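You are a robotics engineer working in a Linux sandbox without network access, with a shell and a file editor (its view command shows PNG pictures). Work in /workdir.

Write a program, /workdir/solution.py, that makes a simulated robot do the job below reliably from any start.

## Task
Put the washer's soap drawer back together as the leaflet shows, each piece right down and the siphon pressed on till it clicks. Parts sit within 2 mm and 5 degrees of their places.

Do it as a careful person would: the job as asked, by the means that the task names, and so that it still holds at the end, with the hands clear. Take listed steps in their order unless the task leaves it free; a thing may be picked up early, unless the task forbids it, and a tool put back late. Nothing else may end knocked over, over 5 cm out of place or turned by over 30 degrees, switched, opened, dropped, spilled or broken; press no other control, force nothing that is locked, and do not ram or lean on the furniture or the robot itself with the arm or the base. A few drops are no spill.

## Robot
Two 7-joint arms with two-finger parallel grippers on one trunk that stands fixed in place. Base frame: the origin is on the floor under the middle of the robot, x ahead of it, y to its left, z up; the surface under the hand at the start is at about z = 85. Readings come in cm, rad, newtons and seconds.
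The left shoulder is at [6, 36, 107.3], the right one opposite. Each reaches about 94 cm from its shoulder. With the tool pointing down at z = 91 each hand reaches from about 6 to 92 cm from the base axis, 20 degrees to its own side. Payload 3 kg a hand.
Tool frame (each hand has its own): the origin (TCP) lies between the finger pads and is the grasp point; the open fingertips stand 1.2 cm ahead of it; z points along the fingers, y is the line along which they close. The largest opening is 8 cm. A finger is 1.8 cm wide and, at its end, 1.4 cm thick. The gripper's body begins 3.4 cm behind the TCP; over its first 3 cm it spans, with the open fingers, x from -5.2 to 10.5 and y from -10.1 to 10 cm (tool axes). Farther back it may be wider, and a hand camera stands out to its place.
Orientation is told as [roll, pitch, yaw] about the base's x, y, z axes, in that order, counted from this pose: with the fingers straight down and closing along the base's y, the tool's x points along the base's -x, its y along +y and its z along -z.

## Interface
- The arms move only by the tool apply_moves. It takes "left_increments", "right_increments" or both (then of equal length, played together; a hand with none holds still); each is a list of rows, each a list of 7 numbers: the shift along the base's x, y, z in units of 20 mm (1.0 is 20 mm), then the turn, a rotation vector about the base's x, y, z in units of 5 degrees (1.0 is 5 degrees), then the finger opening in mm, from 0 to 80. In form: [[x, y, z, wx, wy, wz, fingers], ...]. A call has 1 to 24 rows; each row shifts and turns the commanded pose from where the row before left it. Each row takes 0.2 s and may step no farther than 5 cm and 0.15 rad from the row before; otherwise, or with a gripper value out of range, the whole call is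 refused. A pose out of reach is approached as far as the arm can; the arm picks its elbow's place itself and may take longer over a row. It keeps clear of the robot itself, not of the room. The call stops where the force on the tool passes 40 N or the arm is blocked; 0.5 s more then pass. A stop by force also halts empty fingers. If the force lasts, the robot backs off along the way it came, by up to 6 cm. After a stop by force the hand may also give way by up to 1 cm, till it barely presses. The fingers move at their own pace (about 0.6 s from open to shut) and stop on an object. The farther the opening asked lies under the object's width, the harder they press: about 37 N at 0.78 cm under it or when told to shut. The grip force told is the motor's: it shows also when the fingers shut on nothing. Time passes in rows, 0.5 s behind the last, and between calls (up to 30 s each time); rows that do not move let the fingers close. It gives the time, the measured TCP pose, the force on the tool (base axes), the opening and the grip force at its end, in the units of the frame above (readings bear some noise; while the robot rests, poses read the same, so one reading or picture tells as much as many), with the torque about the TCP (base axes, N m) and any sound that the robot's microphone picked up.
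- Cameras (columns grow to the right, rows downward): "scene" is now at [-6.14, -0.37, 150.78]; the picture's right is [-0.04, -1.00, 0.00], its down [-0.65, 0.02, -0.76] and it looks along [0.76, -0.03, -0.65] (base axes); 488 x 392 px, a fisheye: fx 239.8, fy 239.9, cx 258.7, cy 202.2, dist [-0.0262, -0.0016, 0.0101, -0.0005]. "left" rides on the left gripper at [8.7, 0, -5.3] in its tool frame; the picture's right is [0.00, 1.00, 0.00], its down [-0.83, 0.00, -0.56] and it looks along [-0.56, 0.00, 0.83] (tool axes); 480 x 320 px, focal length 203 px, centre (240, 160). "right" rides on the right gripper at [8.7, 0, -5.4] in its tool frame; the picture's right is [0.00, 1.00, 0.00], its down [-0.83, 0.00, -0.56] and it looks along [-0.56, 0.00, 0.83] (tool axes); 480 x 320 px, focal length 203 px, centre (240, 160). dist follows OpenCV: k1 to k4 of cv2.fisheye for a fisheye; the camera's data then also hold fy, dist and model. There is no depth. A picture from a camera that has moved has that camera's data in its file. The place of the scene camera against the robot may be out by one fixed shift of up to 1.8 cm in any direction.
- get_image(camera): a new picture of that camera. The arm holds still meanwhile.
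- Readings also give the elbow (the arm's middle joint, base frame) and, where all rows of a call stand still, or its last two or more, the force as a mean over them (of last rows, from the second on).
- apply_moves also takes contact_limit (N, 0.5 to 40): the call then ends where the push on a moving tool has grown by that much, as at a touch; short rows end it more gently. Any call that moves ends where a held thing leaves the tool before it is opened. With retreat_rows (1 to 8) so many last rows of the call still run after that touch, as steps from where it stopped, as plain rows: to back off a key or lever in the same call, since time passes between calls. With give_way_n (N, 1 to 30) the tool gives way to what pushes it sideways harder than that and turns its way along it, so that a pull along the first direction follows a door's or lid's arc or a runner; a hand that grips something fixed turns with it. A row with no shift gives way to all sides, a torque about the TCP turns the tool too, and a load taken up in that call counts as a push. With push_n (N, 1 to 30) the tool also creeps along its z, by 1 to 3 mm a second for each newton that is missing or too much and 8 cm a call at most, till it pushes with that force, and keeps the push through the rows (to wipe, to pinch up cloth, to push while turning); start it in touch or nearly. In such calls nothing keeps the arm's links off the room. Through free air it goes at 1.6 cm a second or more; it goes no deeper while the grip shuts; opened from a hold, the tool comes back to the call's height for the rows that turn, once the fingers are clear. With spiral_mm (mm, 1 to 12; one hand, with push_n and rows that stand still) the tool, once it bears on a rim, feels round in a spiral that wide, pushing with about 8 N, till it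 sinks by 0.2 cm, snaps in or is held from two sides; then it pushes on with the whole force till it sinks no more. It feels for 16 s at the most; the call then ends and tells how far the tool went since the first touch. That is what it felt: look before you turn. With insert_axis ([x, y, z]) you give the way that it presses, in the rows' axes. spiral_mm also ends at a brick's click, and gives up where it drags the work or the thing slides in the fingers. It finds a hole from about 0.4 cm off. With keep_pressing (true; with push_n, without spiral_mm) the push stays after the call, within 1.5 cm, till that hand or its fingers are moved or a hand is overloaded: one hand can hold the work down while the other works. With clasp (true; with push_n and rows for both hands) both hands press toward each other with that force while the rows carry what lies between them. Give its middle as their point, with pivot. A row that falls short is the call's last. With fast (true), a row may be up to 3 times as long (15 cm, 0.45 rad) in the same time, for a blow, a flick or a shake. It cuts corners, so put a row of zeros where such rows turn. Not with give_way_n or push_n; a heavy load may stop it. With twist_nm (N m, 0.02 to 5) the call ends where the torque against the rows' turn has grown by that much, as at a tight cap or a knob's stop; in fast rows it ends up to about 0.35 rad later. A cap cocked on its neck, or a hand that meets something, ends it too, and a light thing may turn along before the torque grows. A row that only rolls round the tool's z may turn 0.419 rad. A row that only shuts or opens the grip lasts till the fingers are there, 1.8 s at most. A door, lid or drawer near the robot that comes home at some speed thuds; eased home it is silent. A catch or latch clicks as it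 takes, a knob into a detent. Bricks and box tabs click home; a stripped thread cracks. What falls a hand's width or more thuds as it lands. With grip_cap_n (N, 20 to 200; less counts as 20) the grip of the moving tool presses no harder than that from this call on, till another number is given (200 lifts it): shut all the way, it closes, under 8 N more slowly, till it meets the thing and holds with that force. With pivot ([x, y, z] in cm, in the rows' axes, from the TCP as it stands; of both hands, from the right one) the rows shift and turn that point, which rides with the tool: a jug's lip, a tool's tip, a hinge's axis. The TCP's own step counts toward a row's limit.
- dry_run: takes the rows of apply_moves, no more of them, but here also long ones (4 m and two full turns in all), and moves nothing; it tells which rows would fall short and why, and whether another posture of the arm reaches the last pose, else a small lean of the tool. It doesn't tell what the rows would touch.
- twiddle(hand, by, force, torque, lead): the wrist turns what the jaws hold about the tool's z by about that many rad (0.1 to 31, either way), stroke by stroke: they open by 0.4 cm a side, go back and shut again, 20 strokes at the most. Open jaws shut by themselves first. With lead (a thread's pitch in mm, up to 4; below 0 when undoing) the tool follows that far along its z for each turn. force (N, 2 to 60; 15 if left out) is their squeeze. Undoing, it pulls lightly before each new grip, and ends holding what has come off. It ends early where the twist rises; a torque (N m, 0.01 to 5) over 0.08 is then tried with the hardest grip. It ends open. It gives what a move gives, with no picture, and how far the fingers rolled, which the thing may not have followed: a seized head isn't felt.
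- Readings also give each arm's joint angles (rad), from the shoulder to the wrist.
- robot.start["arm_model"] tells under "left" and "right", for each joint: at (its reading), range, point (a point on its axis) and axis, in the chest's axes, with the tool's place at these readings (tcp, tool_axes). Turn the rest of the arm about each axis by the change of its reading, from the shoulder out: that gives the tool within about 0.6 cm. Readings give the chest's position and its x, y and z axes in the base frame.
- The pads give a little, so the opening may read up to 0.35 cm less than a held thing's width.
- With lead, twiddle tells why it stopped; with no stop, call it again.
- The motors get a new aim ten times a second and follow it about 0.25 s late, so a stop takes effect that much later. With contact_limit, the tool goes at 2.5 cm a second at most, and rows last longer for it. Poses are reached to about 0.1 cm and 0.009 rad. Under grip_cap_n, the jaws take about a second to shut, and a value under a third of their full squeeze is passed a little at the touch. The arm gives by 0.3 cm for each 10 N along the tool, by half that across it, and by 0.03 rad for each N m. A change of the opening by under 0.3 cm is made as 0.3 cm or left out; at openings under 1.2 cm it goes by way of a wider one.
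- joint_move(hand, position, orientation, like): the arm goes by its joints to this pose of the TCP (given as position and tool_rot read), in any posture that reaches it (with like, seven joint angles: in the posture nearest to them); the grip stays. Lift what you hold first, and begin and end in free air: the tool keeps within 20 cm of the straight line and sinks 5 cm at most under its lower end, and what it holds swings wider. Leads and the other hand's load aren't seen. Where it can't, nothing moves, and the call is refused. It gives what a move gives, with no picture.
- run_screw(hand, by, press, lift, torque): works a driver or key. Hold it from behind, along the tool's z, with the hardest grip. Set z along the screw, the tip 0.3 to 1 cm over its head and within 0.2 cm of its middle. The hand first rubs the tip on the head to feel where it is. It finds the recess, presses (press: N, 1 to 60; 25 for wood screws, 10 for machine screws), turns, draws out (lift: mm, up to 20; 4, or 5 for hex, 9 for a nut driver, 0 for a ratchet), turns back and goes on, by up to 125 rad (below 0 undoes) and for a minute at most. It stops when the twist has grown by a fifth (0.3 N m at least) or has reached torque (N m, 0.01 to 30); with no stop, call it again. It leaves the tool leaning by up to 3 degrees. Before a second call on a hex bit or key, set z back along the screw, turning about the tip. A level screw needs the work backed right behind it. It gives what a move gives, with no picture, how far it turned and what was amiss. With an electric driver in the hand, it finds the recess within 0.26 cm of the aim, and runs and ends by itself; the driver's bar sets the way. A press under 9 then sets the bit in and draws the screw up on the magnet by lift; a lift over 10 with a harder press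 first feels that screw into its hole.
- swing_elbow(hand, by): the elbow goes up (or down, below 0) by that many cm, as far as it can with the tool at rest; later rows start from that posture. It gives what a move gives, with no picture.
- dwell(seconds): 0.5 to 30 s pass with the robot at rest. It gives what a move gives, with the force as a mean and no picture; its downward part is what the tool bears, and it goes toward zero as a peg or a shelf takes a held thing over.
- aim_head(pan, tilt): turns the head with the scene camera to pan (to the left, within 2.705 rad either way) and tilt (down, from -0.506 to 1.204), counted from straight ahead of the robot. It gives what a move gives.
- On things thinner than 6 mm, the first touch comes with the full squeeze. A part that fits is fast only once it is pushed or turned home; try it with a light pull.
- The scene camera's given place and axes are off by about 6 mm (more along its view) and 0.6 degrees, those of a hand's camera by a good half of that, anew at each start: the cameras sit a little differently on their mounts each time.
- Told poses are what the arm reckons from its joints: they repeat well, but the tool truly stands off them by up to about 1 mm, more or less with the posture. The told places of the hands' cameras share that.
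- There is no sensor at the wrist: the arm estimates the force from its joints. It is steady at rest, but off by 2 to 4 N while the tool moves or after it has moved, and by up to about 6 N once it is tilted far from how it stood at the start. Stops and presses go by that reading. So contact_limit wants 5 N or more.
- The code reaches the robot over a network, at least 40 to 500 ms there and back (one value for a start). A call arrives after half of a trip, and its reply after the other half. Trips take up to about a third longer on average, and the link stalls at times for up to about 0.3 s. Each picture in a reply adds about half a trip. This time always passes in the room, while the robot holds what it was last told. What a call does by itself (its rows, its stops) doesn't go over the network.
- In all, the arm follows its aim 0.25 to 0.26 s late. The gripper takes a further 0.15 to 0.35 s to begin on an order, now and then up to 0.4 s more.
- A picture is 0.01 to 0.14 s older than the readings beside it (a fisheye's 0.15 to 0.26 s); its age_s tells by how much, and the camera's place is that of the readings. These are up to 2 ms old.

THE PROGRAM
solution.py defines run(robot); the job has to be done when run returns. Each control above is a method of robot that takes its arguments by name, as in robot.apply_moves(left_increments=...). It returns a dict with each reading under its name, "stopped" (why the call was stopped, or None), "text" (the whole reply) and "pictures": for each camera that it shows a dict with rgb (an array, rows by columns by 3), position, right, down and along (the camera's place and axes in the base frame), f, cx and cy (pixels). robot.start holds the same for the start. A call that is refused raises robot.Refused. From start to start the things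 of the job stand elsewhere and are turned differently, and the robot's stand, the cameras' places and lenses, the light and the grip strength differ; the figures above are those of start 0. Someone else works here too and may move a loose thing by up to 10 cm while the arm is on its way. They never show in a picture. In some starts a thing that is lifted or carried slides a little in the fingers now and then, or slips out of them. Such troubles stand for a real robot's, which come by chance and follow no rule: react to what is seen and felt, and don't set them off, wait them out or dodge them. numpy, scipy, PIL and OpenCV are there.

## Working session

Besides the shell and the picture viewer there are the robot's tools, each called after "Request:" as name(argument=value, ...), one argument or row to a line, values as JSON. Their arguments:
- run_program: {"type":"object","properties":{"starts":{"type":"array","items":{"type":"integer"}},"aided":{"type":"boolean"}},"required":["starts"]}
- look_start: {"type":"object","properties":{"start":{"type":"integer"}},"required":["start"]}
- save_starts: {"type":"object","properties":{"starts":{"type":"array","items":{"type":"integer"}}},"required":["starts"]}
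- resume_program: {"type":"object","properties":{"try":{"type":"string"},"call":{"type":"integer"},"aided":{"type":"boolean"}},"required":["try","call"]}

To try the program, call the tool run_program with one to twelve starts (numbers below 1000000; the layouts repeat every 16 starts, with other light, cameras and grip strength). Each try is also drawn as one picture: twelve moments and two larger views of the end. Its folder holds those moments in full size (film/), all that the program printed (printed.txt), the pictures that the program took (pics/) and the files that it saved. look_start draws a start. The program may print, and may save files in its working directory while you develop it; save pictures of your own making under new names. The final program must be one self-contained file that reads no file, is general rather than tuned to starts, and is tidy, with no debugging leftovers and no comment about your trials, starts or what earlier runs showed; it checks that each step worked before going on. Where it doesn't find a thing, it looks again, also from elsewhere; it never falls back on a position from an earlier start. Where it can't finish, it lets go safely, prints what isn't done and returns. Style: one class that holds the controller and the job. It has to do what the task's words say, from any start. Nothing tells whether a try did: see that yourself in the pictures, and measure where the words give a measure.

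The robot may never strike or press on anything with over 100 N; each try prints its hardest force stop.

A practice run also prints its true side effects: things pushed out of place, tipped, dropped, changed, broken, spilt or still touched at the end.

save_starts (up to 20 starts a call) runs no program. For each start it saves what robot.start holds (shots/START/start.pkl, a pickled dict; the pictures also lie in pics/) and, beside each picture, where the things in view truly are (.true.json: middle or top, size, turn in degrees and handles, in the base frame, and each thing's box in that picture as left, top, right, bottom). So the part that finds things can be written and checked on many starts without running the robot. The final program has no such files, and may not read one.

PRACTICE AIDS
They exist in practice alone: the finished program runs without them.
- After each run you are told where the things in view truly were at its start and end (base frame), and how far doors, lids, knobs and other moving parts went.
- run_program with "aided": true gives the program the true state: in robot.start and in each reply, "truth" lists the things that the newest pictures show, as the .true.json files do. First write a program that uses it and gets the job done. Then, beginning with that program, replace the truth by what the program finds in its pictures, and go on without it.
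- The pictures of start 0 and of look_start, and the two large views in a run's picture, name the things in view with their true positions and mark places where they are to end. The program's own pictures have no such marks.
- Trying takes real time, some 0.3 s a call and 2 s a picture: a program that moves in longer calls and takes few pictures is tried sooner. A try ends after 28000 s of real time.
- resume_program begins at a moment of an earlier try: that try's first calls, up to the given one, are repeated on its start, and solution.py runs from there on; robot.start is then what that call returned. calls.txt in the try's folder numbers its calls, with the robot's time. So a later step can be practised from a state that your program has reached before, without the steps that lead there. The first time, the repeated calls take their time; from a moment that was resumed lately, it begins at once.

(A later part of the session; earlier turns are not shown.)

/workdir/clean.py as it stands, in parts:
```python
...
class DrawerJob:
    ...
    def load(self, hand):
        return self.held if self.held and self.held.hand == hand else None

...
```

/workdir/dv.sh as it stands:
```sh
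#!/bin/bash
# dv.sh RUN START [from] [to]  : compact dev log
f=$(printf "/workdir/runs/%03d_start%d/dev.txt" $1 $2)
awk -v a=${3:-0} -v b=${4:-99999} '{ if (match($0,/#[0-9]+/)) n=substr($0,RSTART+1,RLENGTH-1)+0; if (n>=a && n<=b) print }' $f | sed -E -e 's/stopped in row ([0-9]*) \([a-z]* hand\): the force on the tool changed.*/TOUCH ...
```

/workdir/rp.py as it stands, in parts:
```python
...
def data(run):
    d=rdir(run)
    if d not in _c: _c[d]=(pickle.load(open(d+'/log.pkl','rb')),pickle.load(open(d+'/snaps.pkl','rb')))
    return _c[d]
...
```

View /workdir/v/a.png

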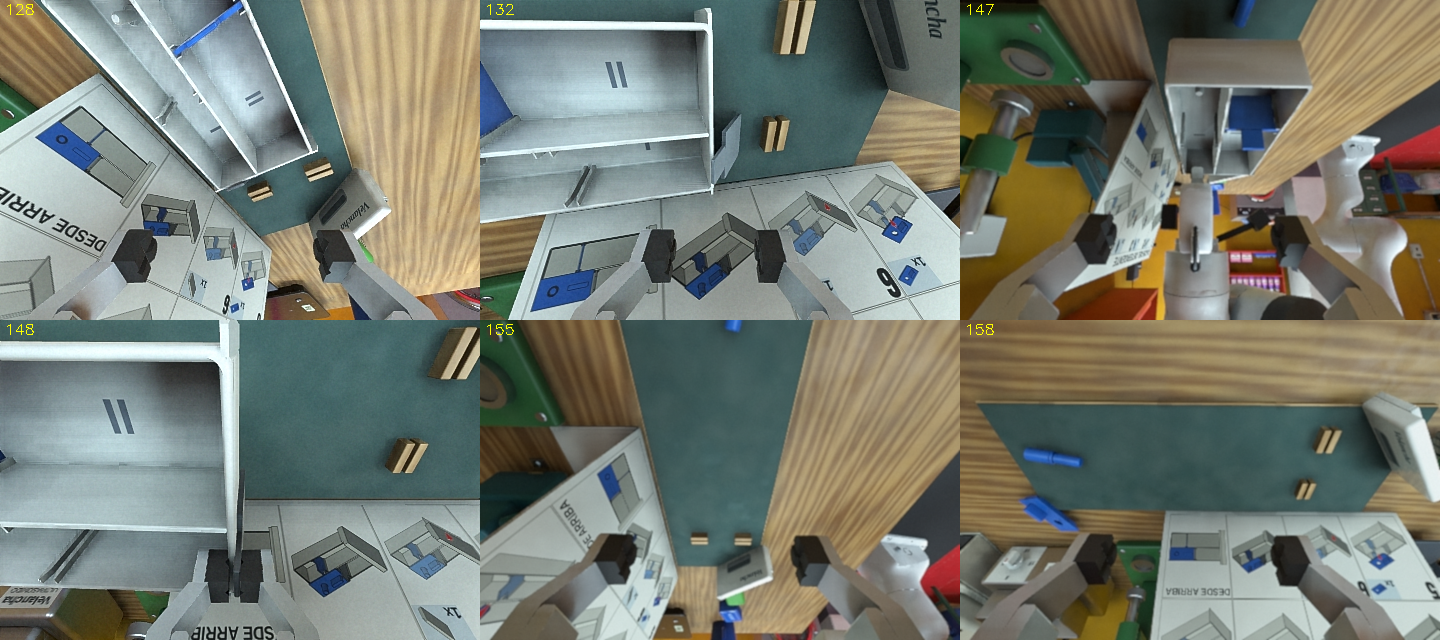

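```bash
cd /workdir && for s in 110 112 600010 777772; do echo == $s; cat runs/021_start$s/printed.txt | uniq -c | head -14; ls runs/021_start$s/pics | grep png | tail -n +20 | sed 's/.png//; s/_left/l/; s/_right/r/' | tr '\n' ' ' | cut -c1-600; echo; done; ./dv.sh 22 777772 300 412 | grep -v ' fit '; ./dv.sh 22 901232 250 392 | grep -v ' fit '
```

```text
== 110
      1 Setback: the cover has slipped out of the fingers.
      1 Setback: the front has not gone home.
      1 Setback: the front is not to be made out between the fingers.
      1 Setback: the front has slipped out of the fingers.
      2 Setback: there is no way to take the front.
      1 Giving up: there is no way to take the front.
      1 Not done: front.
100l 117l 121l 125l 131l 147r 148l 163l 166l 171l 180r 201l 202r 232r 233l 251l 255l 258l 266r 281r 284r 288r 292r 297r 313l 314r 316l 317r 331r 334r 338r 347l 364r 365l 417r 418l 428l 431l 435l 440l 444l 447l 451l 456l 460l 463l 467l 472l 

== 112
      2 Setback: the siphon has slipped out of the fingers.
      2 Setback: there is no way to take the siphon.
      1 Giving up: there is no way to take the siphon.
      1 Not done: siphon, cover, front.
095l 097r 098l 113l 117l 121l 128l 145r 146l 160l 164l 168l 177r 194l 195r 216r 221r 224r 228r 235r 251l 252r 275r 279r 282r 287r 293l 297l 301l 305l 311r 314r 320r 327r 330r 334r 338r 343r 

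== 600010
      1 Setback: not where it was: siphon.
      3 Setback: the left hand missed the siphon.
     42 Setback: there is no place to lay the siphon down.
      1 Giving up: no way was found to fit the siphon.
      1 Setback: there is no place to lay the siphon down.
      1 Not done: siphon, cover, front.
097l 112l 116l 120l 126l 148l 153l 156l 160l 166l 182r 183l 196l 199l 204l 214r 220r 223r 226r 231r 239r 259l 260r 278l 279r 298l 299r 

== 777772
      2 Setback: the gate has slipped out of the fingers.
      1 Setback: the left hand missed the siphon.
      1 Setback: the siphon has slid, and the hands would meet.
      1 The drawer is back together.
105l 130r 135r 138r 143r 148r 164r 169r 174r 178r 186l 202r 203l 229l 230r 244r 248r 251r 259l 280l 284l 287l 292l 296l 311r 312l 326l 329l 333l 343r 361l 362r 380l 381r 392l 393r 415r 416l 418r 419l 439l 443l 447l 454r 471l 472r 485r 489r 493r 500l 516r 517l 549l 552l 556l 

 #300 right [60.61, -31.53, 88.39] F[0.0, -0.1, 1.5] gap 2.38 
#303 t=631 INSERT cover right [68.6 -8.29 92.69 0.06 -0.14 -89.57] 2.0 t0
 hold [-0.15 -0.02 0.46] [-0.26 11.05 -0.03] | cover y-89.7 t11.2 e [-0.05 -0.01 -0.08] y-90.0 t12
 shell y-89.6 t0.0 e [0.01 -0.07 -0.05] y-89.0 t0 0.88
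 hold [-0.06 -0.02 0.02] [0.02 0.17 0.28] | cover y-90.0 t0.4 e [-0.05 -0.07 -0.06] y-90.0 t1
 shell y-89.6 t0.0 e [0.04 -0.08 -0.07] y-89.0 t0 0.85
 #319 right [68.68, -8.01, 96.32] F[0.0, -1.1, 0.3] gap 0.72 
 #320 right [68.68, -8.01, 96.32] F[0.0, -1.3, 0.5] gap 0.72 
 #323 right [68.72, -8.19, 96.42] F[-1.0, 0.0, 1.2] gap 0.72 
 #324 right [68.71, -8.16, 96.16] F[-0.8, -0.1, 1.6] gap 0.72 
 #327 right [68.71, -7.91, 96.27] F[-0.7, -1.7, 0.8] gap 0.72 
 #328 right [68.71, -7.91, 96.29] F[-0.6, -1.4, 0.8] gap 0.72 
 #331 right [68.52, -8.03, 96.42] F[-0.1, 0.7, 0.3] gap 0.72 
 #332 right [68.53, -8.05, 96.32] F[0.0, 0.4, 0.1] gap 0.72 
 #335 right [68.84, -8.03, 96.46] F[-0.4, -0.1, 0.8] gap 0.72 
 #336 right [68.85, -8.07, 95.94] F[0.1, 0.1, 1.8] gap 0.72 
 #339 right [68.59, -8.19, 96.33] F[0.2, 0.2, -0.3] gap 0.72 
 #340 right [68.59, -8.19, 96.33] F[0.2, 0.2, -0.4] gap 0.72 
 #343 right [68.59, -7.94, 96.65] F[0.7, -0.2, 1.1] gap 0.72 
 #344 right [68.59, -7.94, 96.65] F[0.6, -0.2, 1.2] gap 0.72 
 #347 right [68.84, -8.16, 96.69] F[-0.5, -0.3, 0.5] gap 0.72 
 #348 right [68.87, -8.15, 96.13] F[-0.6, -0.9, 2.0] gap 0.72 
 #351 right [68.84, -7.96, 96.32] F[-0.2, 0.2, 0.0] gap 0.72 
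 #352 right [68.85, -7.93, 96.23] F[-0.4, -0.5, 0.2] gap 0.72 
 #355 right [68.71, -8.28, 96.41] F[-0.4, -0.2, 1.6] gap 0.72 
 #356 right [68.66, -8.27, 96.09] F[-0.6, 0.0, 1.3] gap 0.72 
 #359 right [68.7, -7.8, 96.54] F[-0.3, -0.7, 0.3] gap 0.72 
 #360 right [68.69, -7.8, 96.55] F[-0.2, -0.5, 0.0] gap 0.72 
 #363 right [68.37, -8.1, 96.71] F[0.2, 0.0, 1.3] gap 0.72 
 #364 right [68.38, -8.1, 96.71] F[0.1, -0.1, 1.3] gap 0.72 
 #367 right [68.98, -8.06, 96.7] F[-1.2, -0.1, 1.3] gap 0.72 
 #368 right [68.99, -8.04, 95.93] F[0.3, -0.1, 0.3] gap 0.72 
#369 LOWERED False calls 52 off [0.3 -0.03 3.45]
Setback: the cover has not gone home.
#370 t=745 INSERT cover right [68.55 -8.04 93.26 -11.21 -3.72 -89.79] 2.0 t4
 hold [0.16 -0. -0.07] [0.27 0.11 -0.03] | cover y-89.6 t3.7 e [0.02 0.04 -0.01] y-89.0 t4
 shell y-89.7 t0.0 e [0.01 -0.07 -0.07] y-89.0 t0 0.92
 hold [0.02 -0.02 -0.08] [0.06 0.01 -0.02] | cover y-89.7 t3.9 e [-0.07 0.09 -0.03] y-89.0 t4
 shell y-89.6 t0.0 e [-0.02 -0.08 -0.05] y-89.0 t0 0.91
 hold [0.01 0.05 0.03] [0.17 -0.01 -0.] | cover y-89.7 t3.8 e [-0.03 0.1 -0.01] y-89.0 t4
 shell y-89.7 t0.0 e [0.03 -0.1 -0.08] y-89.0 t0 0.90
 hold [0.01 -0. -0.] [0.09 -0.02 -0.08] | cover y-89.7 t3.7 e [-0.04 0.12 -0.04] y-89.0 t4
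 shell y-89.6 t0.0 e [0. -0.08 -0.07] y-89.0 t0 0.91
 #390 right [68.52, -8.27, 95.53] F[-0.1, 0.2, 1.3] gap 0.72 TOUCH r9
 #393 right [68.48, -8.39, 95.56] F[0.2, 1.4, 1.2] gap 0.72 TOUCH r5
 #396 right [68.45, -8.18, 93.97] F[-0.1, -0.8, 1.2] gap 0.72 
 #397 right [68.51, -8.14, 93.18] F[0.1, -0.2, 2.1] gap 0.72 TOUCH r11
#397 LOWERED True calls 9 off [0.02 0.13 0.02]
#251 t=461 INSERT cover right [58.53 -8.34 92.82 -9.92 -0.03 89.99] 2.0 t0
 hold [0.05 0.03 -0.04] [0.1 0.08 -0.03] | cover y-90.0 t0.3 e [-0.03 0.05 -0.03] y-90.0 t0
 shell y-89.9 t0.0 e [0.06 0.06 -0.02] y-90.0 t0 0.89
 #264 right [58.59, -8.17, 94.41] F[-0.5, -0.3, -1.2] gap 0.74 
 #265 right [58.59, -8.17, 94.4] F[-0.9, -0.5, -1.1] gap 0.74 
 #268 right [58.6, -8.27, 95.1] F[0.2, 0.2, -2.5] gap 0.74 
 #269 right [58.61, -8.22, 94.29] F[-0.6, 0.2, -1.1] gap 0.74 
 #272 right [58.59, -8.02, 95.02] F[-0.9, -0.2, -2.0] gap 0.74 
 #273 right [58.62, -8.02, 94.79] F[-0.8, -0.4, -2.8] gap 0.74 
 #276 right [58.39, -8.12, 95.31] F[-0.3, 0.3, -2.0] gap 0.74 
 #277 right [58.44, -8.15, 94.86] F[-0.4, 0.5, -1.9] gap 0.74 
 #280 right [58.67, -8.15, 95.37] F[-0.3, 1.7, -1.8] gap 0.74 
 #281 right [58.71, -8.1, 93.88] F[-0.4, -1.1, -0.7] gap 0.74 
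 #284 right [58.46, -8.25, 94.79] F[-0.6, 0.5, -2.2] gap 0.74 
 #285 right [58.5, -8.22, 94.47] F[-0.5, 1.0, -1.3] gap 0.74 
 #288 right [58.47, -8.01, 95.14] F[-1.1, -0.3, -2.1] gap 0.74 
 #289 right [58.45, -7.97, 94.86] F[0.0, -0.4, -1.6] gap 0.74 
 #292 right [58.8, -8.24, 95.33] F[-0.3, 0.3, -1.6] gap 0.74 
 #293 right [58.73, -8.25, 93.86] F[-0.5, 1.0, -1.6] gap 0.74 
 #296 right [58.73, -7.95, 94.77] F[-0.2, -0.1, -3.4] gap 0.74 
 #297 right [58.75, -7.97, 94.02] F[-0.5, 0.8, -0.3] gap 0.74 
 #300 right [58.63, -8.39, 94.87] F[0.0, -0.1, -2.5] gap 0.74 
 #301 right [58.55, -8.43, 93.36] F[-0.4, 0.6, -0.5] gap 0.74 
 #304 right [58.57, -8.15, 94.47] F[-1.2, 0.6, -2.7] gap 0.74 
 #305 right [58.61, -8.12, 94.38] F[-0.6, 0.6, 2.1] gap 0.74 
 #308 right [58.32, -8.34, 94.96] F[0.8, 0.6, -2.7] gap 0.74 
 #309 right [58.32, -8.31, 94.67] F[1.3, -0.2, -2.0] gap 0.74 
 #312 right [58.88, -8.28, 95.27] F[-0.1, 0.4, -2.2] gap 0.74 
 #313 right [58.86, -8.14, 94.1] F[-1.7, 0.7, 5.5] gap 0.75 
#314 LOWERED False calls 52 off [0.28 -0.1 1.47]
Setback: the cover has not gone home.
#315 t=563 UNTWIST right [-117.97 -18.68 145.47 110.18 2.18 59.07 -62.8]
 #319 right [50.72, -20.07, 103.87] F[0.5, 0.9, -0.8] gap 0.0 stopped in row 12 (right hand): the held thing left the tool; the commanded pose is now 
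Setback: the cover has slipped out of the fingers.
#319 t=570 UNTWIST right [-112.59 12.49 135.5 132.98 -16.62 59.87 -23.72]
 now [-30.6 -47.1 18.79 150.29 14.09 75.57 -21.43] , 0.246, 1.319, -0.374] right_elbow: [-8.0, -24.6, 134.49] chest position: [0.01, 0.0, 107.3] chest
#322 t=578 SEARCH cover
#337 t=603 PICK cover right cost 0.8 open 2.4 w 0.8 [54.74 -17.46 92.35 42.1 10. 49.91] in piece [0. 2.26 2.44] [0. -0.17 -0.98]
 #345 right [55.46, -17.97, 93.59] F[1.3, -0.5, -1.0] gap 2.38 
 #346 right [54.76, -17.54, 92.41] F[-0.5, -0.4, -2.2] gap 2.38 
#349 t=631 INSERT cover right [58.56 -8.24 92.96 -10.04 -0.02 90.07] 2.0 t0
 hold [0.04 0.04 0.28] [0.37 -2.86 0.12] | cover y-89.8 t3.0 e [-0.06 0.02 -0.02] y-90.0 t3
 shell y-90.2 t0.0 e [0.03 0.03 -0.03] y-90.0 t0 0.89
 hold [0.01 0.04 -0.01] [0.13 -0.09 -0.01] | cover y-90.0 t0.0 e [-0.09 0.02 -0.06] y-90.0 t1
 shell y-90.1 t0.0 e [-0.03 0.05 -0.01] y-90.0 t0 0.86
 #365 right [58.78, -8.44, 94.12] F[0.4, -0.3, -1.0] gap 0.74 
 #366 right [58.73, -8.41, 93.72] F[1.3, 0.7, -1.2] gap 0.74 TOUCH r7
 #369 right [58.75, -8.62, 94.12] F[0.1, 0.6, -2.1] gap 0.74 
 #370 right [58.78, -8.62, 93.78] F[0.5, -0.2, 0.1] gap 0.74 TOUCH r7
 #373 right [58.75, -8.35, 94.11] F[0.3, 0.1, -1.1] gap 0.74 
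 #374 right [58.76, -8.31, 93.74] F[0.1, 0.1, -0.2] gap 0.74 TOUCH r7
 #377 right [58.63, -8.47, 94.13] F[1.3, 0.9, -1.2] gap 0.74 
 #378 right [58.64, -8.44, 93.17] F[1.1, -0.1, 0.2] gap 0.74 TOUCH r11
#378 LOWERED True calls 15 off [-0.11 0.01 -0.05]
```

```bash
cd /workdir && python3 - <<'E'
from rp import *
for run,ns in (((22,777772),(318,319,320,324)),((22,901232),(263,264,265,301))):
    log,snaps=data(run)
    for n in ns:
        e=log[n]; r=e[2]
        print(n,e[0],{k:(v if 'incr' not in k else (len(v),np.round(np.sum(v,0),2))) for k,v in e[1].items()},r.get('stopped'),np.degrees(r['right_joint angles']))
        print('    ',[l for l in r['text'].split('\n') if l.split(':')[0].split('_')[0] not in ("time", "left", "right", "chest position", "chest axes", "head pan, tilt")])
print(log[0][2]['arm_model']['right'])
E
```

```text
318 apply_moves {'right_increments': (2, array([-0.01,  0.01,  0.  , -0.01,  0.01, -0.  ,  0.  ]))} None [ 30.71  33.17  -5.39  86.57  -7.51  65.49 118.77]
     ["right joints allow a turn about the tool's z of: [0.0, -6.109]"]
319 apply_moves {'right_increments': (8, array([ 0.  , -0.  , -1.15, -0.01,  0.01, -0.  ,  0.  ])), 'contact_limit': 8} None [ 30.71  33.17  -5.39  86.57  -7.51  65.49 118.77]
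     ["right joints allow a turn about the tool's z of: [0.0, -6.109]"]
320 apply_moves {'right_increments': (11, array([ 0.  ,  0.  , -0.75, -0.  ,  0.  , -0.  ,  0.  ])), 'contact_limit': 10} None [ 30.71  33.17  -5.39  86.57  -7.51  65.49 118.77]
     ["right joints allow a turn about the tool's z of: [0.0, -6.109]"]
324 apply_moves {'right_increments': (11, array([ 0.  ,  0.  , -0.75, -0.  ,  0.  , -0.  ,  0.  ])), 'contact_limit': 10} None [ 30.83  33.29  -5.61  86.52  -7.79  65.6  118.89]
     ["right joints allow a turn about the tool's z of: [0.0, -6.109]"]
263 apply_moves {'right_increments': (2, array([-0.  ,  0.01,  0.  ,  0.01,  0.01,  0.  ,  0.  ]))} None [-115.51  -21.43  142.9   111.38    4.81   56.09  -64.11]
     ["right joints allow a turn about the tool's z of: [0.175, -2.618]"]
264 apply_moves {'right_increments': (8, array([ 0.  ,  0.  , -1.16,  0.01,  0.01,  0.  ,  0.  ])), 'contact_limit': 8} None [-134.7   -19.82  163.52  111.78   -3.38   54.37  -58.5 ]
     ["right joints allow a turn about the tool's z of: [0.0, -2.618]"]
265 apply_moves {'right_increments': (11, array([ 0.  ,  0.  , -0.75,  0.  ,  0.  , -0.  ,  0.  ])), 'contact_limit': 10} None [-134.7   -19.82  163.52  111.73   -3.38   54.37  -58.5 ]
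     ["right joints allow a turn about the tool's z of: [0.0, 0.0]"]
301 apply_moves {'right_increments': (11, array([ 0.  ,  0.  , -0.75,  0.  ,  0.  , -0.  ,  0.  ])), 'contact_limit': 10} None [-133.5   -20.51  162.09  112.7    -2.98   52.71  -58.73]
     ["right joints allow a turn about the tool's z of: [0.0, -2.618]"]
{'at': [0.08063, -0.0466, 0.05376, 1.8511, 0.00244, 1.33657, 0.13334], 'range': [[-2.86234, 2.86234], [-1.72788, 1.72788], [-2.86234, 2.86234], [0.10472, 3.03687], [-2.86234, 2.86234], [-0.57596, 3.12414], [-3.64774, 2.07694]], 'point': [[6.0, -36.0, 0.0], [6.0, -36.0, 0.0], [4.53, -36.12, 31.57], [12.7, -35.01, 31.95], [51.61, -29.76, 31.08], [51.61, -29.76, 31.08], [60.34, -28.59, 20.38]], 'axis': [[0.0, 0.0, 1.0], [-0.0805, 0.9968, 0.0], [-0.0465, -0.0038, 0.9989], [-0.1339, 0.991, -0.0025], [0.9641, 0.1297, -0.2317], [-0.1334, 0.9911, -0.0002], [0.0005, -0.0001, -1.0]], 'slides': [False, False, False, False, False, False, False], 'tcp': [60.34, -28.59, 10.38], 'tool_axes': [[-1.0, -0.0003, -0.0005], [-0.0003, 1.0, -0.0001], [0.0005, -0.0001, -1.0]]}
```

```bash
cd /workdir && cat > t16.py <<'E'
import glob,pickle,sys,numpy as np
np.set_printoptions(precision=1,suppress=True,linewidth=200)
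tot=0;near=0
for d in sorted(glob.glob('runs/0*_start*')):
    if int(d[5:8])<int(sys.argv[1]): continue
    try: log=pickle.load(open(d+'/log.pkl','rb'))
    except Exception: continue
    rng={h:np.array(log[0][2]['arm_model'][h]['range']) for h in('left','right')} if 'arm_model' in log[0][2] else rng
    prev=None; out=[]; nn=[]
    for n,(name,k,r) in enumerate(log):
        if name=='apply_moves' and prev is not None:
            h='left' if 'left_increments' in k else 'right'
            want=np.sum(k[h+'_increments'],0)[:3]*2
            got=np.array(r[h+'_position'])-prev[h+'_position']
            q=np.array(r[h+'_joint angles']); m=np.degrees(np.minimum(q-rng[h][:,0],rng[h][:,1]-q))
            if 'contact_limit' in k:
                tot+=1
                if m.min()<3: near+=1; nn.append(n)
            if not r['stopped'] and np.linalg.norm(want-got)>0.5 and 'out of reach' not in r['text']:
                out.append(f"{n}{h[0]}{'c' if 'contact_limit' in k else ''}:{np.linalg.norm(want-got):.1f}q{m.argmin()+1}={m.min():.0f}")
        if 'left_position' in r: prev=r
    if out or nn: print(d[5:],len(out),' '.join(out[:6]),'| near',len(nn),nn[:4])
print(tot,near)
E
python3 t16.py 14
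```

```text
014_start0 1 162l:0.9q2=62 | near 3 [177, 178, 195]
014_start10 3 163lc:0.6q2=58 165l:0.6q2=60 248l:1.0q2=57 | near 0 []
014_start11 1 200l:1.0q2=69 | near 0 []
014_start13 4 78lc:0.5q2=58 80l:0.5q2=61 109lc:0.5q2=58 177l:1.0q2=54 | near 0 []
014_start14 8 78lc:0.6q2=55 80l:0.5q2=57 109lc:0.6q2=54 111l:0.5q2=57 173lc:0.7q2=51 178l:1.2q2=53 | near 0 []
014_start15 1 209l:1.0q2=57 | near 0 []
014_start4 3 80lc:0.6q2=56 82l:0.5q2=59 178l:1.2q2=52 | near 0 []
014_start5 1 195l:1.0q2=61 | near 0 []
014_start6 10 78lc:0.5q2=55 80l:0.5q2=57 107lc:0.6q2=54 109l:0.5q2=56 121r:2.1q2=47 148r:1.2q2=50 | near 0 []
014_start7 5 77lc:0.6q2=61 79l:0.6q2=63 207l:1.0q2=50 242rc:0.5q2=53 244r:0.5q2=55 | near 0 []
014_start8 2 391l:0.5q4=50 392l:0.7q4=49 | near 0 []
014_start9 3 79lc:0.5q2=60 81l:0.5q2=63 174l:1.1q2=53 | near 0 []
015_start10 7 520l:2.0q4=34 598l:0.6q4=32 599l:0.5q4=32 971l:1.6q4=44 972l:0.6q4=44 1115r:0.7q4=67 | near 0 []
015_start17 6 79lc:0.6q2=53 81l:0.7q2=55 122l:0.6q2=51 217l:1.2q2=46 336lc:0.7q2=55 338l:0.7q2=57 | near 0 []
015_start18 5 81lc:0.5q2=65 83l:0.6q2=68 121lc:0.6q2=59 123l:0.6q2=62 199l:1.0q2=58 | near 0 []
015_start19 4 84l:0.6q2=56 123lc:0.6q2=54 125l:0.7q2=56 239r:1.0q2=70 | near 1 [156]
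015_start21 1 191l:0.7q2=55 | near 0 []
015_start22 6 82lc:0.5q2=54 84l:0.5q2=57 124l:0.6q2=56 148r:1.1q2=48 254lc:0.7q2=37 259l:1.2q2=38 | near 0 []
015_start8 1 199l:1.2q2=57 | near 0 []
016_start10 1 448l:1.0q2=63 | near 0 []
016_start22 2 140l:0.8q2=53 143l:0.6q2=56 | near 0 []
016_start28 0  | near 2 [93, 94]
016_start33 2 194rc:0.6q2=45 196r:0.7q2=48 | near 0 []
016_start35 2 82lc:0.6q2=55 84l:0.6q2=57 | near 0 []
016_start41 5 150l:0.6q2=63 446l:0.5q2=50 551l:0.9q2=43 688rc:0.5q2=54 691r:0.6q2=57 | near 0 []
016_start43 1 206l:0.9q2=67 | near 0 []
016_start46 4 209l:0.6q2=52 315l:1.2q2=52 426lc:0.6q2=51 429l:0.6q2=54 | near 0 []
017_start12 3 213lc:0.5q2=59 215l:0.6q2=61 292l:1.2q2=55 | near 2 [67, 68]
017_start2 1 230l:1.1q2=56 | near 0 []
017_start22 4 140l:2.8q4=56 141l:0.5q4=56 174l:2.0q4=47 285l:1.5q4=48 | near 0 []
017_start28 0  | near 2 [67, 68]
017_start33 7 232l:1.3q2=61 233l:0.5q2=61 256l:1.7q2=54 280l:1.0q2=56 281l:0.6q2=57 305l:0.5q2=55 | near 0 []
017_start35 3 125lc:0.5q2=54 127l:0.6q2=56 492r:1.0q2=67 | near 3 [219, 377, 378]
017_start36 3 168lc:0.6q2=57 170l:0.6q2=60 253l:0.9q2=47 | near 0 []
017_start39 1 300l:1.2q2=51 | near 0 []
017_start43 3 124lc:0.6q2=64 192lc:0.6q2=65 196l:1.0q2=67 | near 0 []
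017_start5 1 378r:1.0q2=64 | near 0 []
019_start12 3 229lc:0.6q2=59 231l:0.6q2=61 365l:0.9q2=53 | near 2 [67, 68]
019_start13 5 84lc:0.7q2=58 86l:0.7q2=60 125lc:0.5q2=57 127l:0.7q2=60 206l:1.0q2=46 | near 0 []
019_start22 4 84lc:0.5q2=55 86l:0.6q2=57 367r:1.1q2=50 617r:1.0q2=49 | near 0 []
019_start28 2 319lc:0.5q2=54 324l:1.2q2=56 | near 0 []
019_start33 1 537l:1.2q2=44 | near 1 [206]
019_start38 4 99l:0.6q2=56 138lc:0.6q2=54 140l:0.6q2=56 332l:1.2q2=54 | near 0 []
019_start39 1 242l:1.2q2=55 | near 0 []
019_start45 2 226lc:0.6q2=51 230l:0.9q2=53 | near 0 []
019_start6 5 116lc:0.6q2=56 118l:0.6q2=58 157lc:0.6q2=55 159l:0.7q2=57 375r:0.9q2=55 | near 0 []
022_start110 2 86l:0.5q2=56 211l:1.1q2=50 | near 0 []
022_start112 1 137l:0.6q4=67 | near 0 []
022_start600010 1 234l:1.0q2=58 | near 0 []
022_start73202 1 202l:1.0q2=56 | near 0 []
022_start777772 17 191lc:0.6q2=58 193l:0.6q2=61 275l:1.2q2=55 319rc:2.3q7=0 320rc:1.5q7=0 324rc:1.2q7=0 | near 30 [319, 320, 323, 324]
022_start901232 13 82lc:0.6q4=71 84l:0.6q4=71 221l:1.0q2=60 264rc:0.6q3=0 265rc:1.5q3=0 269rc:0.7q3=2 | near 19 [247, 248, 264, 265]
1807 65
```

```bash
cd /workdir && cat t_ins.py t12.py; python3 t_ins.py front 15 | cut -c1-170
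```

```text
"""true offset of a piece from the shell at each insertion's entry"""
import sys,glob,re
from rp import *
piece=sys.argv[1]
for d in sorted(glob.glob('runs/*_start*')):
    run=tuple(map(int,re.findall(r'\d+',d)))
    if run[0]<int(sys.argv[2]) or not glob.glob(d+'/snaps.pkl'): continue
    txt=open(d+'/dev.txt').read().split('\n'); log,snaps=data(run)
    for i,l in enumerate(txt):
        m=re.match(r'#(\d+) t=\d+ INSERT %s (\w+)'%piece,l)
        if not m: continue
        n0,hand=int(m[1]),m[2]
        k=next((k for k in range(n0+1,len(log)) if log[k][0]=='apply_moves' and 'contact_limit' in log[k][1]),None)
        if k is None or k>n0+40: continue
        pn=max(n for n in snaps if n<k)
        if pn<n0: continue
        cam,st,rd,tr=pickle.loads(snaps[pn])
        j=DrawerJob.__new__(DrawerJob); j.state=rd; t0=j.tool(hand)
        j.state=log[k-1][2]; t1=j.tool(hand); j.state=log[k][2]; t2=j.tool(hand); k2=k+1 if log[k+1][0]=='apply_moves' and 'contact_limit' in log[k+1][1] else k; j.state=log[k2][2]; t2=j.tool(hand)
        out=next((x for x in txt[i+1:] if x.startswith(('Setback','#'))),'')
        c=np.r_[tr[piece]['centre'],1]; sh=np.array(tr['shell']['centre'])
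        a=(t1@inverse(t0)@c)[:3]-sh; b=(t2@inverse(t0)@c)[:3]-sh
        nxt=min((n for n in snaps if n>k),default=pn); st2=pickle.loads(snaps[nxt])[1]
        print(run,n0,hand[0],'above',a,'stop',b,'yaw',tr[piece]['yaw'],tr['shell']['yaw'],'tilt',tr[piece]['tilt'],'drift',np.degrees(rotation_vector(t2@inverse(t1))).round(1),'FAIL' if 'Setback' in out else '')
from rp import *
import sys
run=(19,int(sys.argv[1])); log,snaps=data(run)
j=DrawerJob.__new__(DrawerJob)
for n in range(int(sys.argv[2]),int(sys.argv[3])):
    name,k,o=log[n]
    if n in snaps:
        cam,st,rd,tr=pickle.loads(snaps[n]); j.state=rd
        print(n,cam,'front',tr['front']['centre'],tr['front']['yaw'],'shell',tr['shell']['centre'],tr['shell']['yaw'],'tool',j.tool('left')[:3,3],np.degrees(rd['left_tool_rot']))
    elif 'contact_limit' in k:
        print(n,o['left_position'],np.degrees(o['left_tool_rot']),o['left_force'],o['left_torque'])
(15, 17) 324 l above [-0.12 10.51  6.85] stop [-0.07 10.53  1.2 ] yaw -89.0 -90.0 tilt 1 drift [-0.1  0.2 -0.1] 
(15, 18) 291 l above [-0.15 10.47  6.79] stop [-0.17 10.47  1.17] yaw -89.0 -90.0 tilt 1 drift [-0.1  0.3  0.1] 
(15, 19) 309 l above [-0.02 10.59  6.75] stop [ 0.03 10.55  1.14] yaw -90.0 -90.0 tilt 1 drift [-0.1  0.1 -0. ] 
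(15, 21) 316 l above [-0.06 10.54  6.83] stop [-0.08 10.51  1.18] yaw -90.0 -90.0 tilt 1 drift [-0.2  0.2 -0. ] 
(15, 8) 297 l above [-0.1  10.52  6.84] stop [-0.08 10.45  1.16] yaw -90.0 -90.0 tilt 1 drift [ 0.   0.1 -0. ] 
(16, 10) 586 l above [ 0.   10.5   6.88] stop [-0.01 10.4   1.18] yaw -90.0 -90.0 tilt 0 drift [ 0.  -0.  -0.1] 
(16, 41) 719 l above [-0.07 10.51  6.84] stop [-0.07 10.44  1.15] yaw -89.0 -89.0 tilt 0 drift [-0.2  0.2  0. ] 
(16, 46) 454 l above [-0.09 10.4   6.81] stop [-0.1  10.42  5.96] yaw -90.0 -90.0 tilt 1 drift [-0.  0. -0.] 
(17, 12) 444 l above [ 2.47 23.   -2.45] stop [ 2.51 22.98 -7.9 ] yaw -117.0 -90.0 tilt 90 drift [-0.1 -0.  -0.1] 
(17, 12) 506 r above [-0.13 10.5   6.83] stop [-0.13 10.51  1.23] yaw -90.0 -90.0 tilt 1 drift [-0.1  0.3  0. ] 
(17, 2) 334 l above [-0.22 22.97 -2.4 ] stop [-0.18 22.96 -7.87] yaw -88.0 -90.0 tilt 90 drift [0.5 0.  0. ] FAIL
(17, 2) 422 l above [-14.74  40.68  -3.6 ] stop [-14.76  40.67  -9.05] yaw -90.0 -90.0 tilt 90 drift [ 0. -0.  0.] FAIL
(17, 2) 527 r above [-0.02 10.5   6.77] stop [-0.04 10.55  1.16] yaw -90.0 -90.0 tilt 1 drift [-0.  0.  0.] 
(17, 35) 566 l above [-0.01 10.54  6.83] stop [ 0.09 10.48  5.98] yaw -90.0 -90.0 tilt 1 drift [-0.5  0.1 -0.5] 
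(17, 36) 328 l above [-0.13 10.48  6.86] stop [-0.05 10.52  1.14] yaw -90.0 -90.0 tilt 1 drift [-0.2  0.3 -0.1] 
(17, 39) 463 l above [-0.08 10.54  6.74] stop [-0.   10.47  1.16] yaw -90.0 -90.0 tilt 1 drift [-0.1  0.3 -0.1] 
(17, 43) 277 l above [-22.5   42.    -1.08] stop [-22.48  41.93  -6.67] yaw -96.0 -90.0 tilt 0 drift [-0.5  0.2 -0. ] 
(17, 43) 311 l above [-0.03 10.43  6.77] stop [ 0.04 10.5   1.22] yaw -90.0 -90.0 tilt 1 drift [0.1 0.1 0. ] 
(17, 5) 481 l above [-0.09 10.46  6.86] stop [ 0.   10.42  1.14] yaw -89.0 -90.0 tilt 1 drift [-0.1 -0.2  0.2] 
(19, 12) 473 l above [ 0.02 10.53  6.87] stop [ 0.04 10.46  5.99] yaw -90.0 -90.0 tilt 1 drift [ 0.2 -0.4 -0.1] 
(19, 12) 534 l above [ 0.01 10.5   6.78] stop [ 0.02 10.52  1.83] yaw -90.0 -90.0 tilt 1 drift [-0.  0. -0.] 
(19, 12) 596 l above [-0.01 10.6   6.83] stop [ 0.08 10.55  1.23] yaw -90.0 -91.0 tilt 1 drift [-0.2 -0.3 -0.1] 
(19, 13) 290 l above [-0.09 10.53  6.85] stop [-0.09 10.55  1.2 ] yaw -90.0 -90.0 tilt 1 drift [-0.2 -0.4  0. ] 
(19, 22) 688 l above [-0.09 10.17  6.9 ] stop [-0.16 10.19  5.99] yaw -90.0 -90.0 tilt 8 drift [-0.   0.1  0. ] 
(19, 22) 743 l above [-0.08 10.38  6.89] stop [-0.04 10.4   5.98] yaw -90.0 -90.0 tilt 3 drift [-0.2 -0.4  0. ] 
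(19, 28) 399 l above [-0.19 10.52  6.77] stop [-0.19 10.51  5.94] yaw -90.0 -89.0 tilt 0 drift [ 0.  0. -0.] 
(19, 33) 682 l above [-0.07 10.54  6.88] stop [ 0.   10.57  5.87] yaw -90.0 -90.0 tilt 0 drift [-0.   0.1  0. ] 
(19, 33) 731 l above [-0.46 10.59  6.9 ] stop [-0.45 10.53  1.22] yaw -88.0 -88.0 tilt 1 drift [-0.2  0.2  0.4] FAIL
(19, 33) 759 l above [-0.46 10.59  6.9 ] stop [-0.45 10.53  1.22] yaw -88.0 -88.0 tilt 1 drift [-0.2  0.2  0.4] 
(19, 38) 406 l above [ 0.   10.3   6.88] stop [-0.09 10.27  5.97] yaw -90.0 -90.0 tilt 4 drift [ 0. -0. -0.] 
(19, 39) 374 l above [-0.16 10.54  6.73] stop [-0.12 10.54  1.12] yaw -90.0 -90.0 tilt 0 drift [-0.   0.1  0. ] 
(19, 45) 306 l above [-0.07 10.61  6.87] stop [ 0.01 10.61  1.13] yaw -89.0 -90.0 tilt 1 drift [-0.1 -0.  -0. ] 
(19, 6) 446 l above [ 0.1  10.02  7.06] stop [0.1  9.95 6.03] yaw -90.0 -90.0 tilt 11 drift [-0.  0.  0.] FAIL
(19, 6) 602 l above [-0.11 10.47  6.83] stop [-0.1  10.44  1.14] yaw -90.0 -90.0 tilt 0 drift [-0.   0.1  0. ] 
(22, 110) 283 l above [-0.2  10.46  6.83] stop [-0.07 10.47  1.21] yaw -90.0 -90.0 tilt 1 drift [-0.  0.  0.] 
(22, 600010) 305 l above [-0.13 10.47  6.89] stop [-0.11 10.5   1.21] yaw -90.0 -90.0 tilt 0 drift [-0.   0.1  0.1] 
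(22, 73202) 282 l above [-0.09 10.53  6.82] stop [-0.11 10.4   1.2 ] yaw -89.0 -90.0 tilt 1 drift [-0.3  0.1 -0. ] 
(22, 777772) 427 l above [-0.15 10.54  6.82] stop [-0.1  10.53  1.19] yaw -90.0 -90.0 tilt 1 drift [-0.1  0.   0. ] 
(22, 901232) 408 l above [-4.18 22.08  0.83] stop [-4.14 22.12 -4.58] yaw 173.0 -90.0 tilt 8 drift [-0.  -0.1 -0. ] FAIL
```

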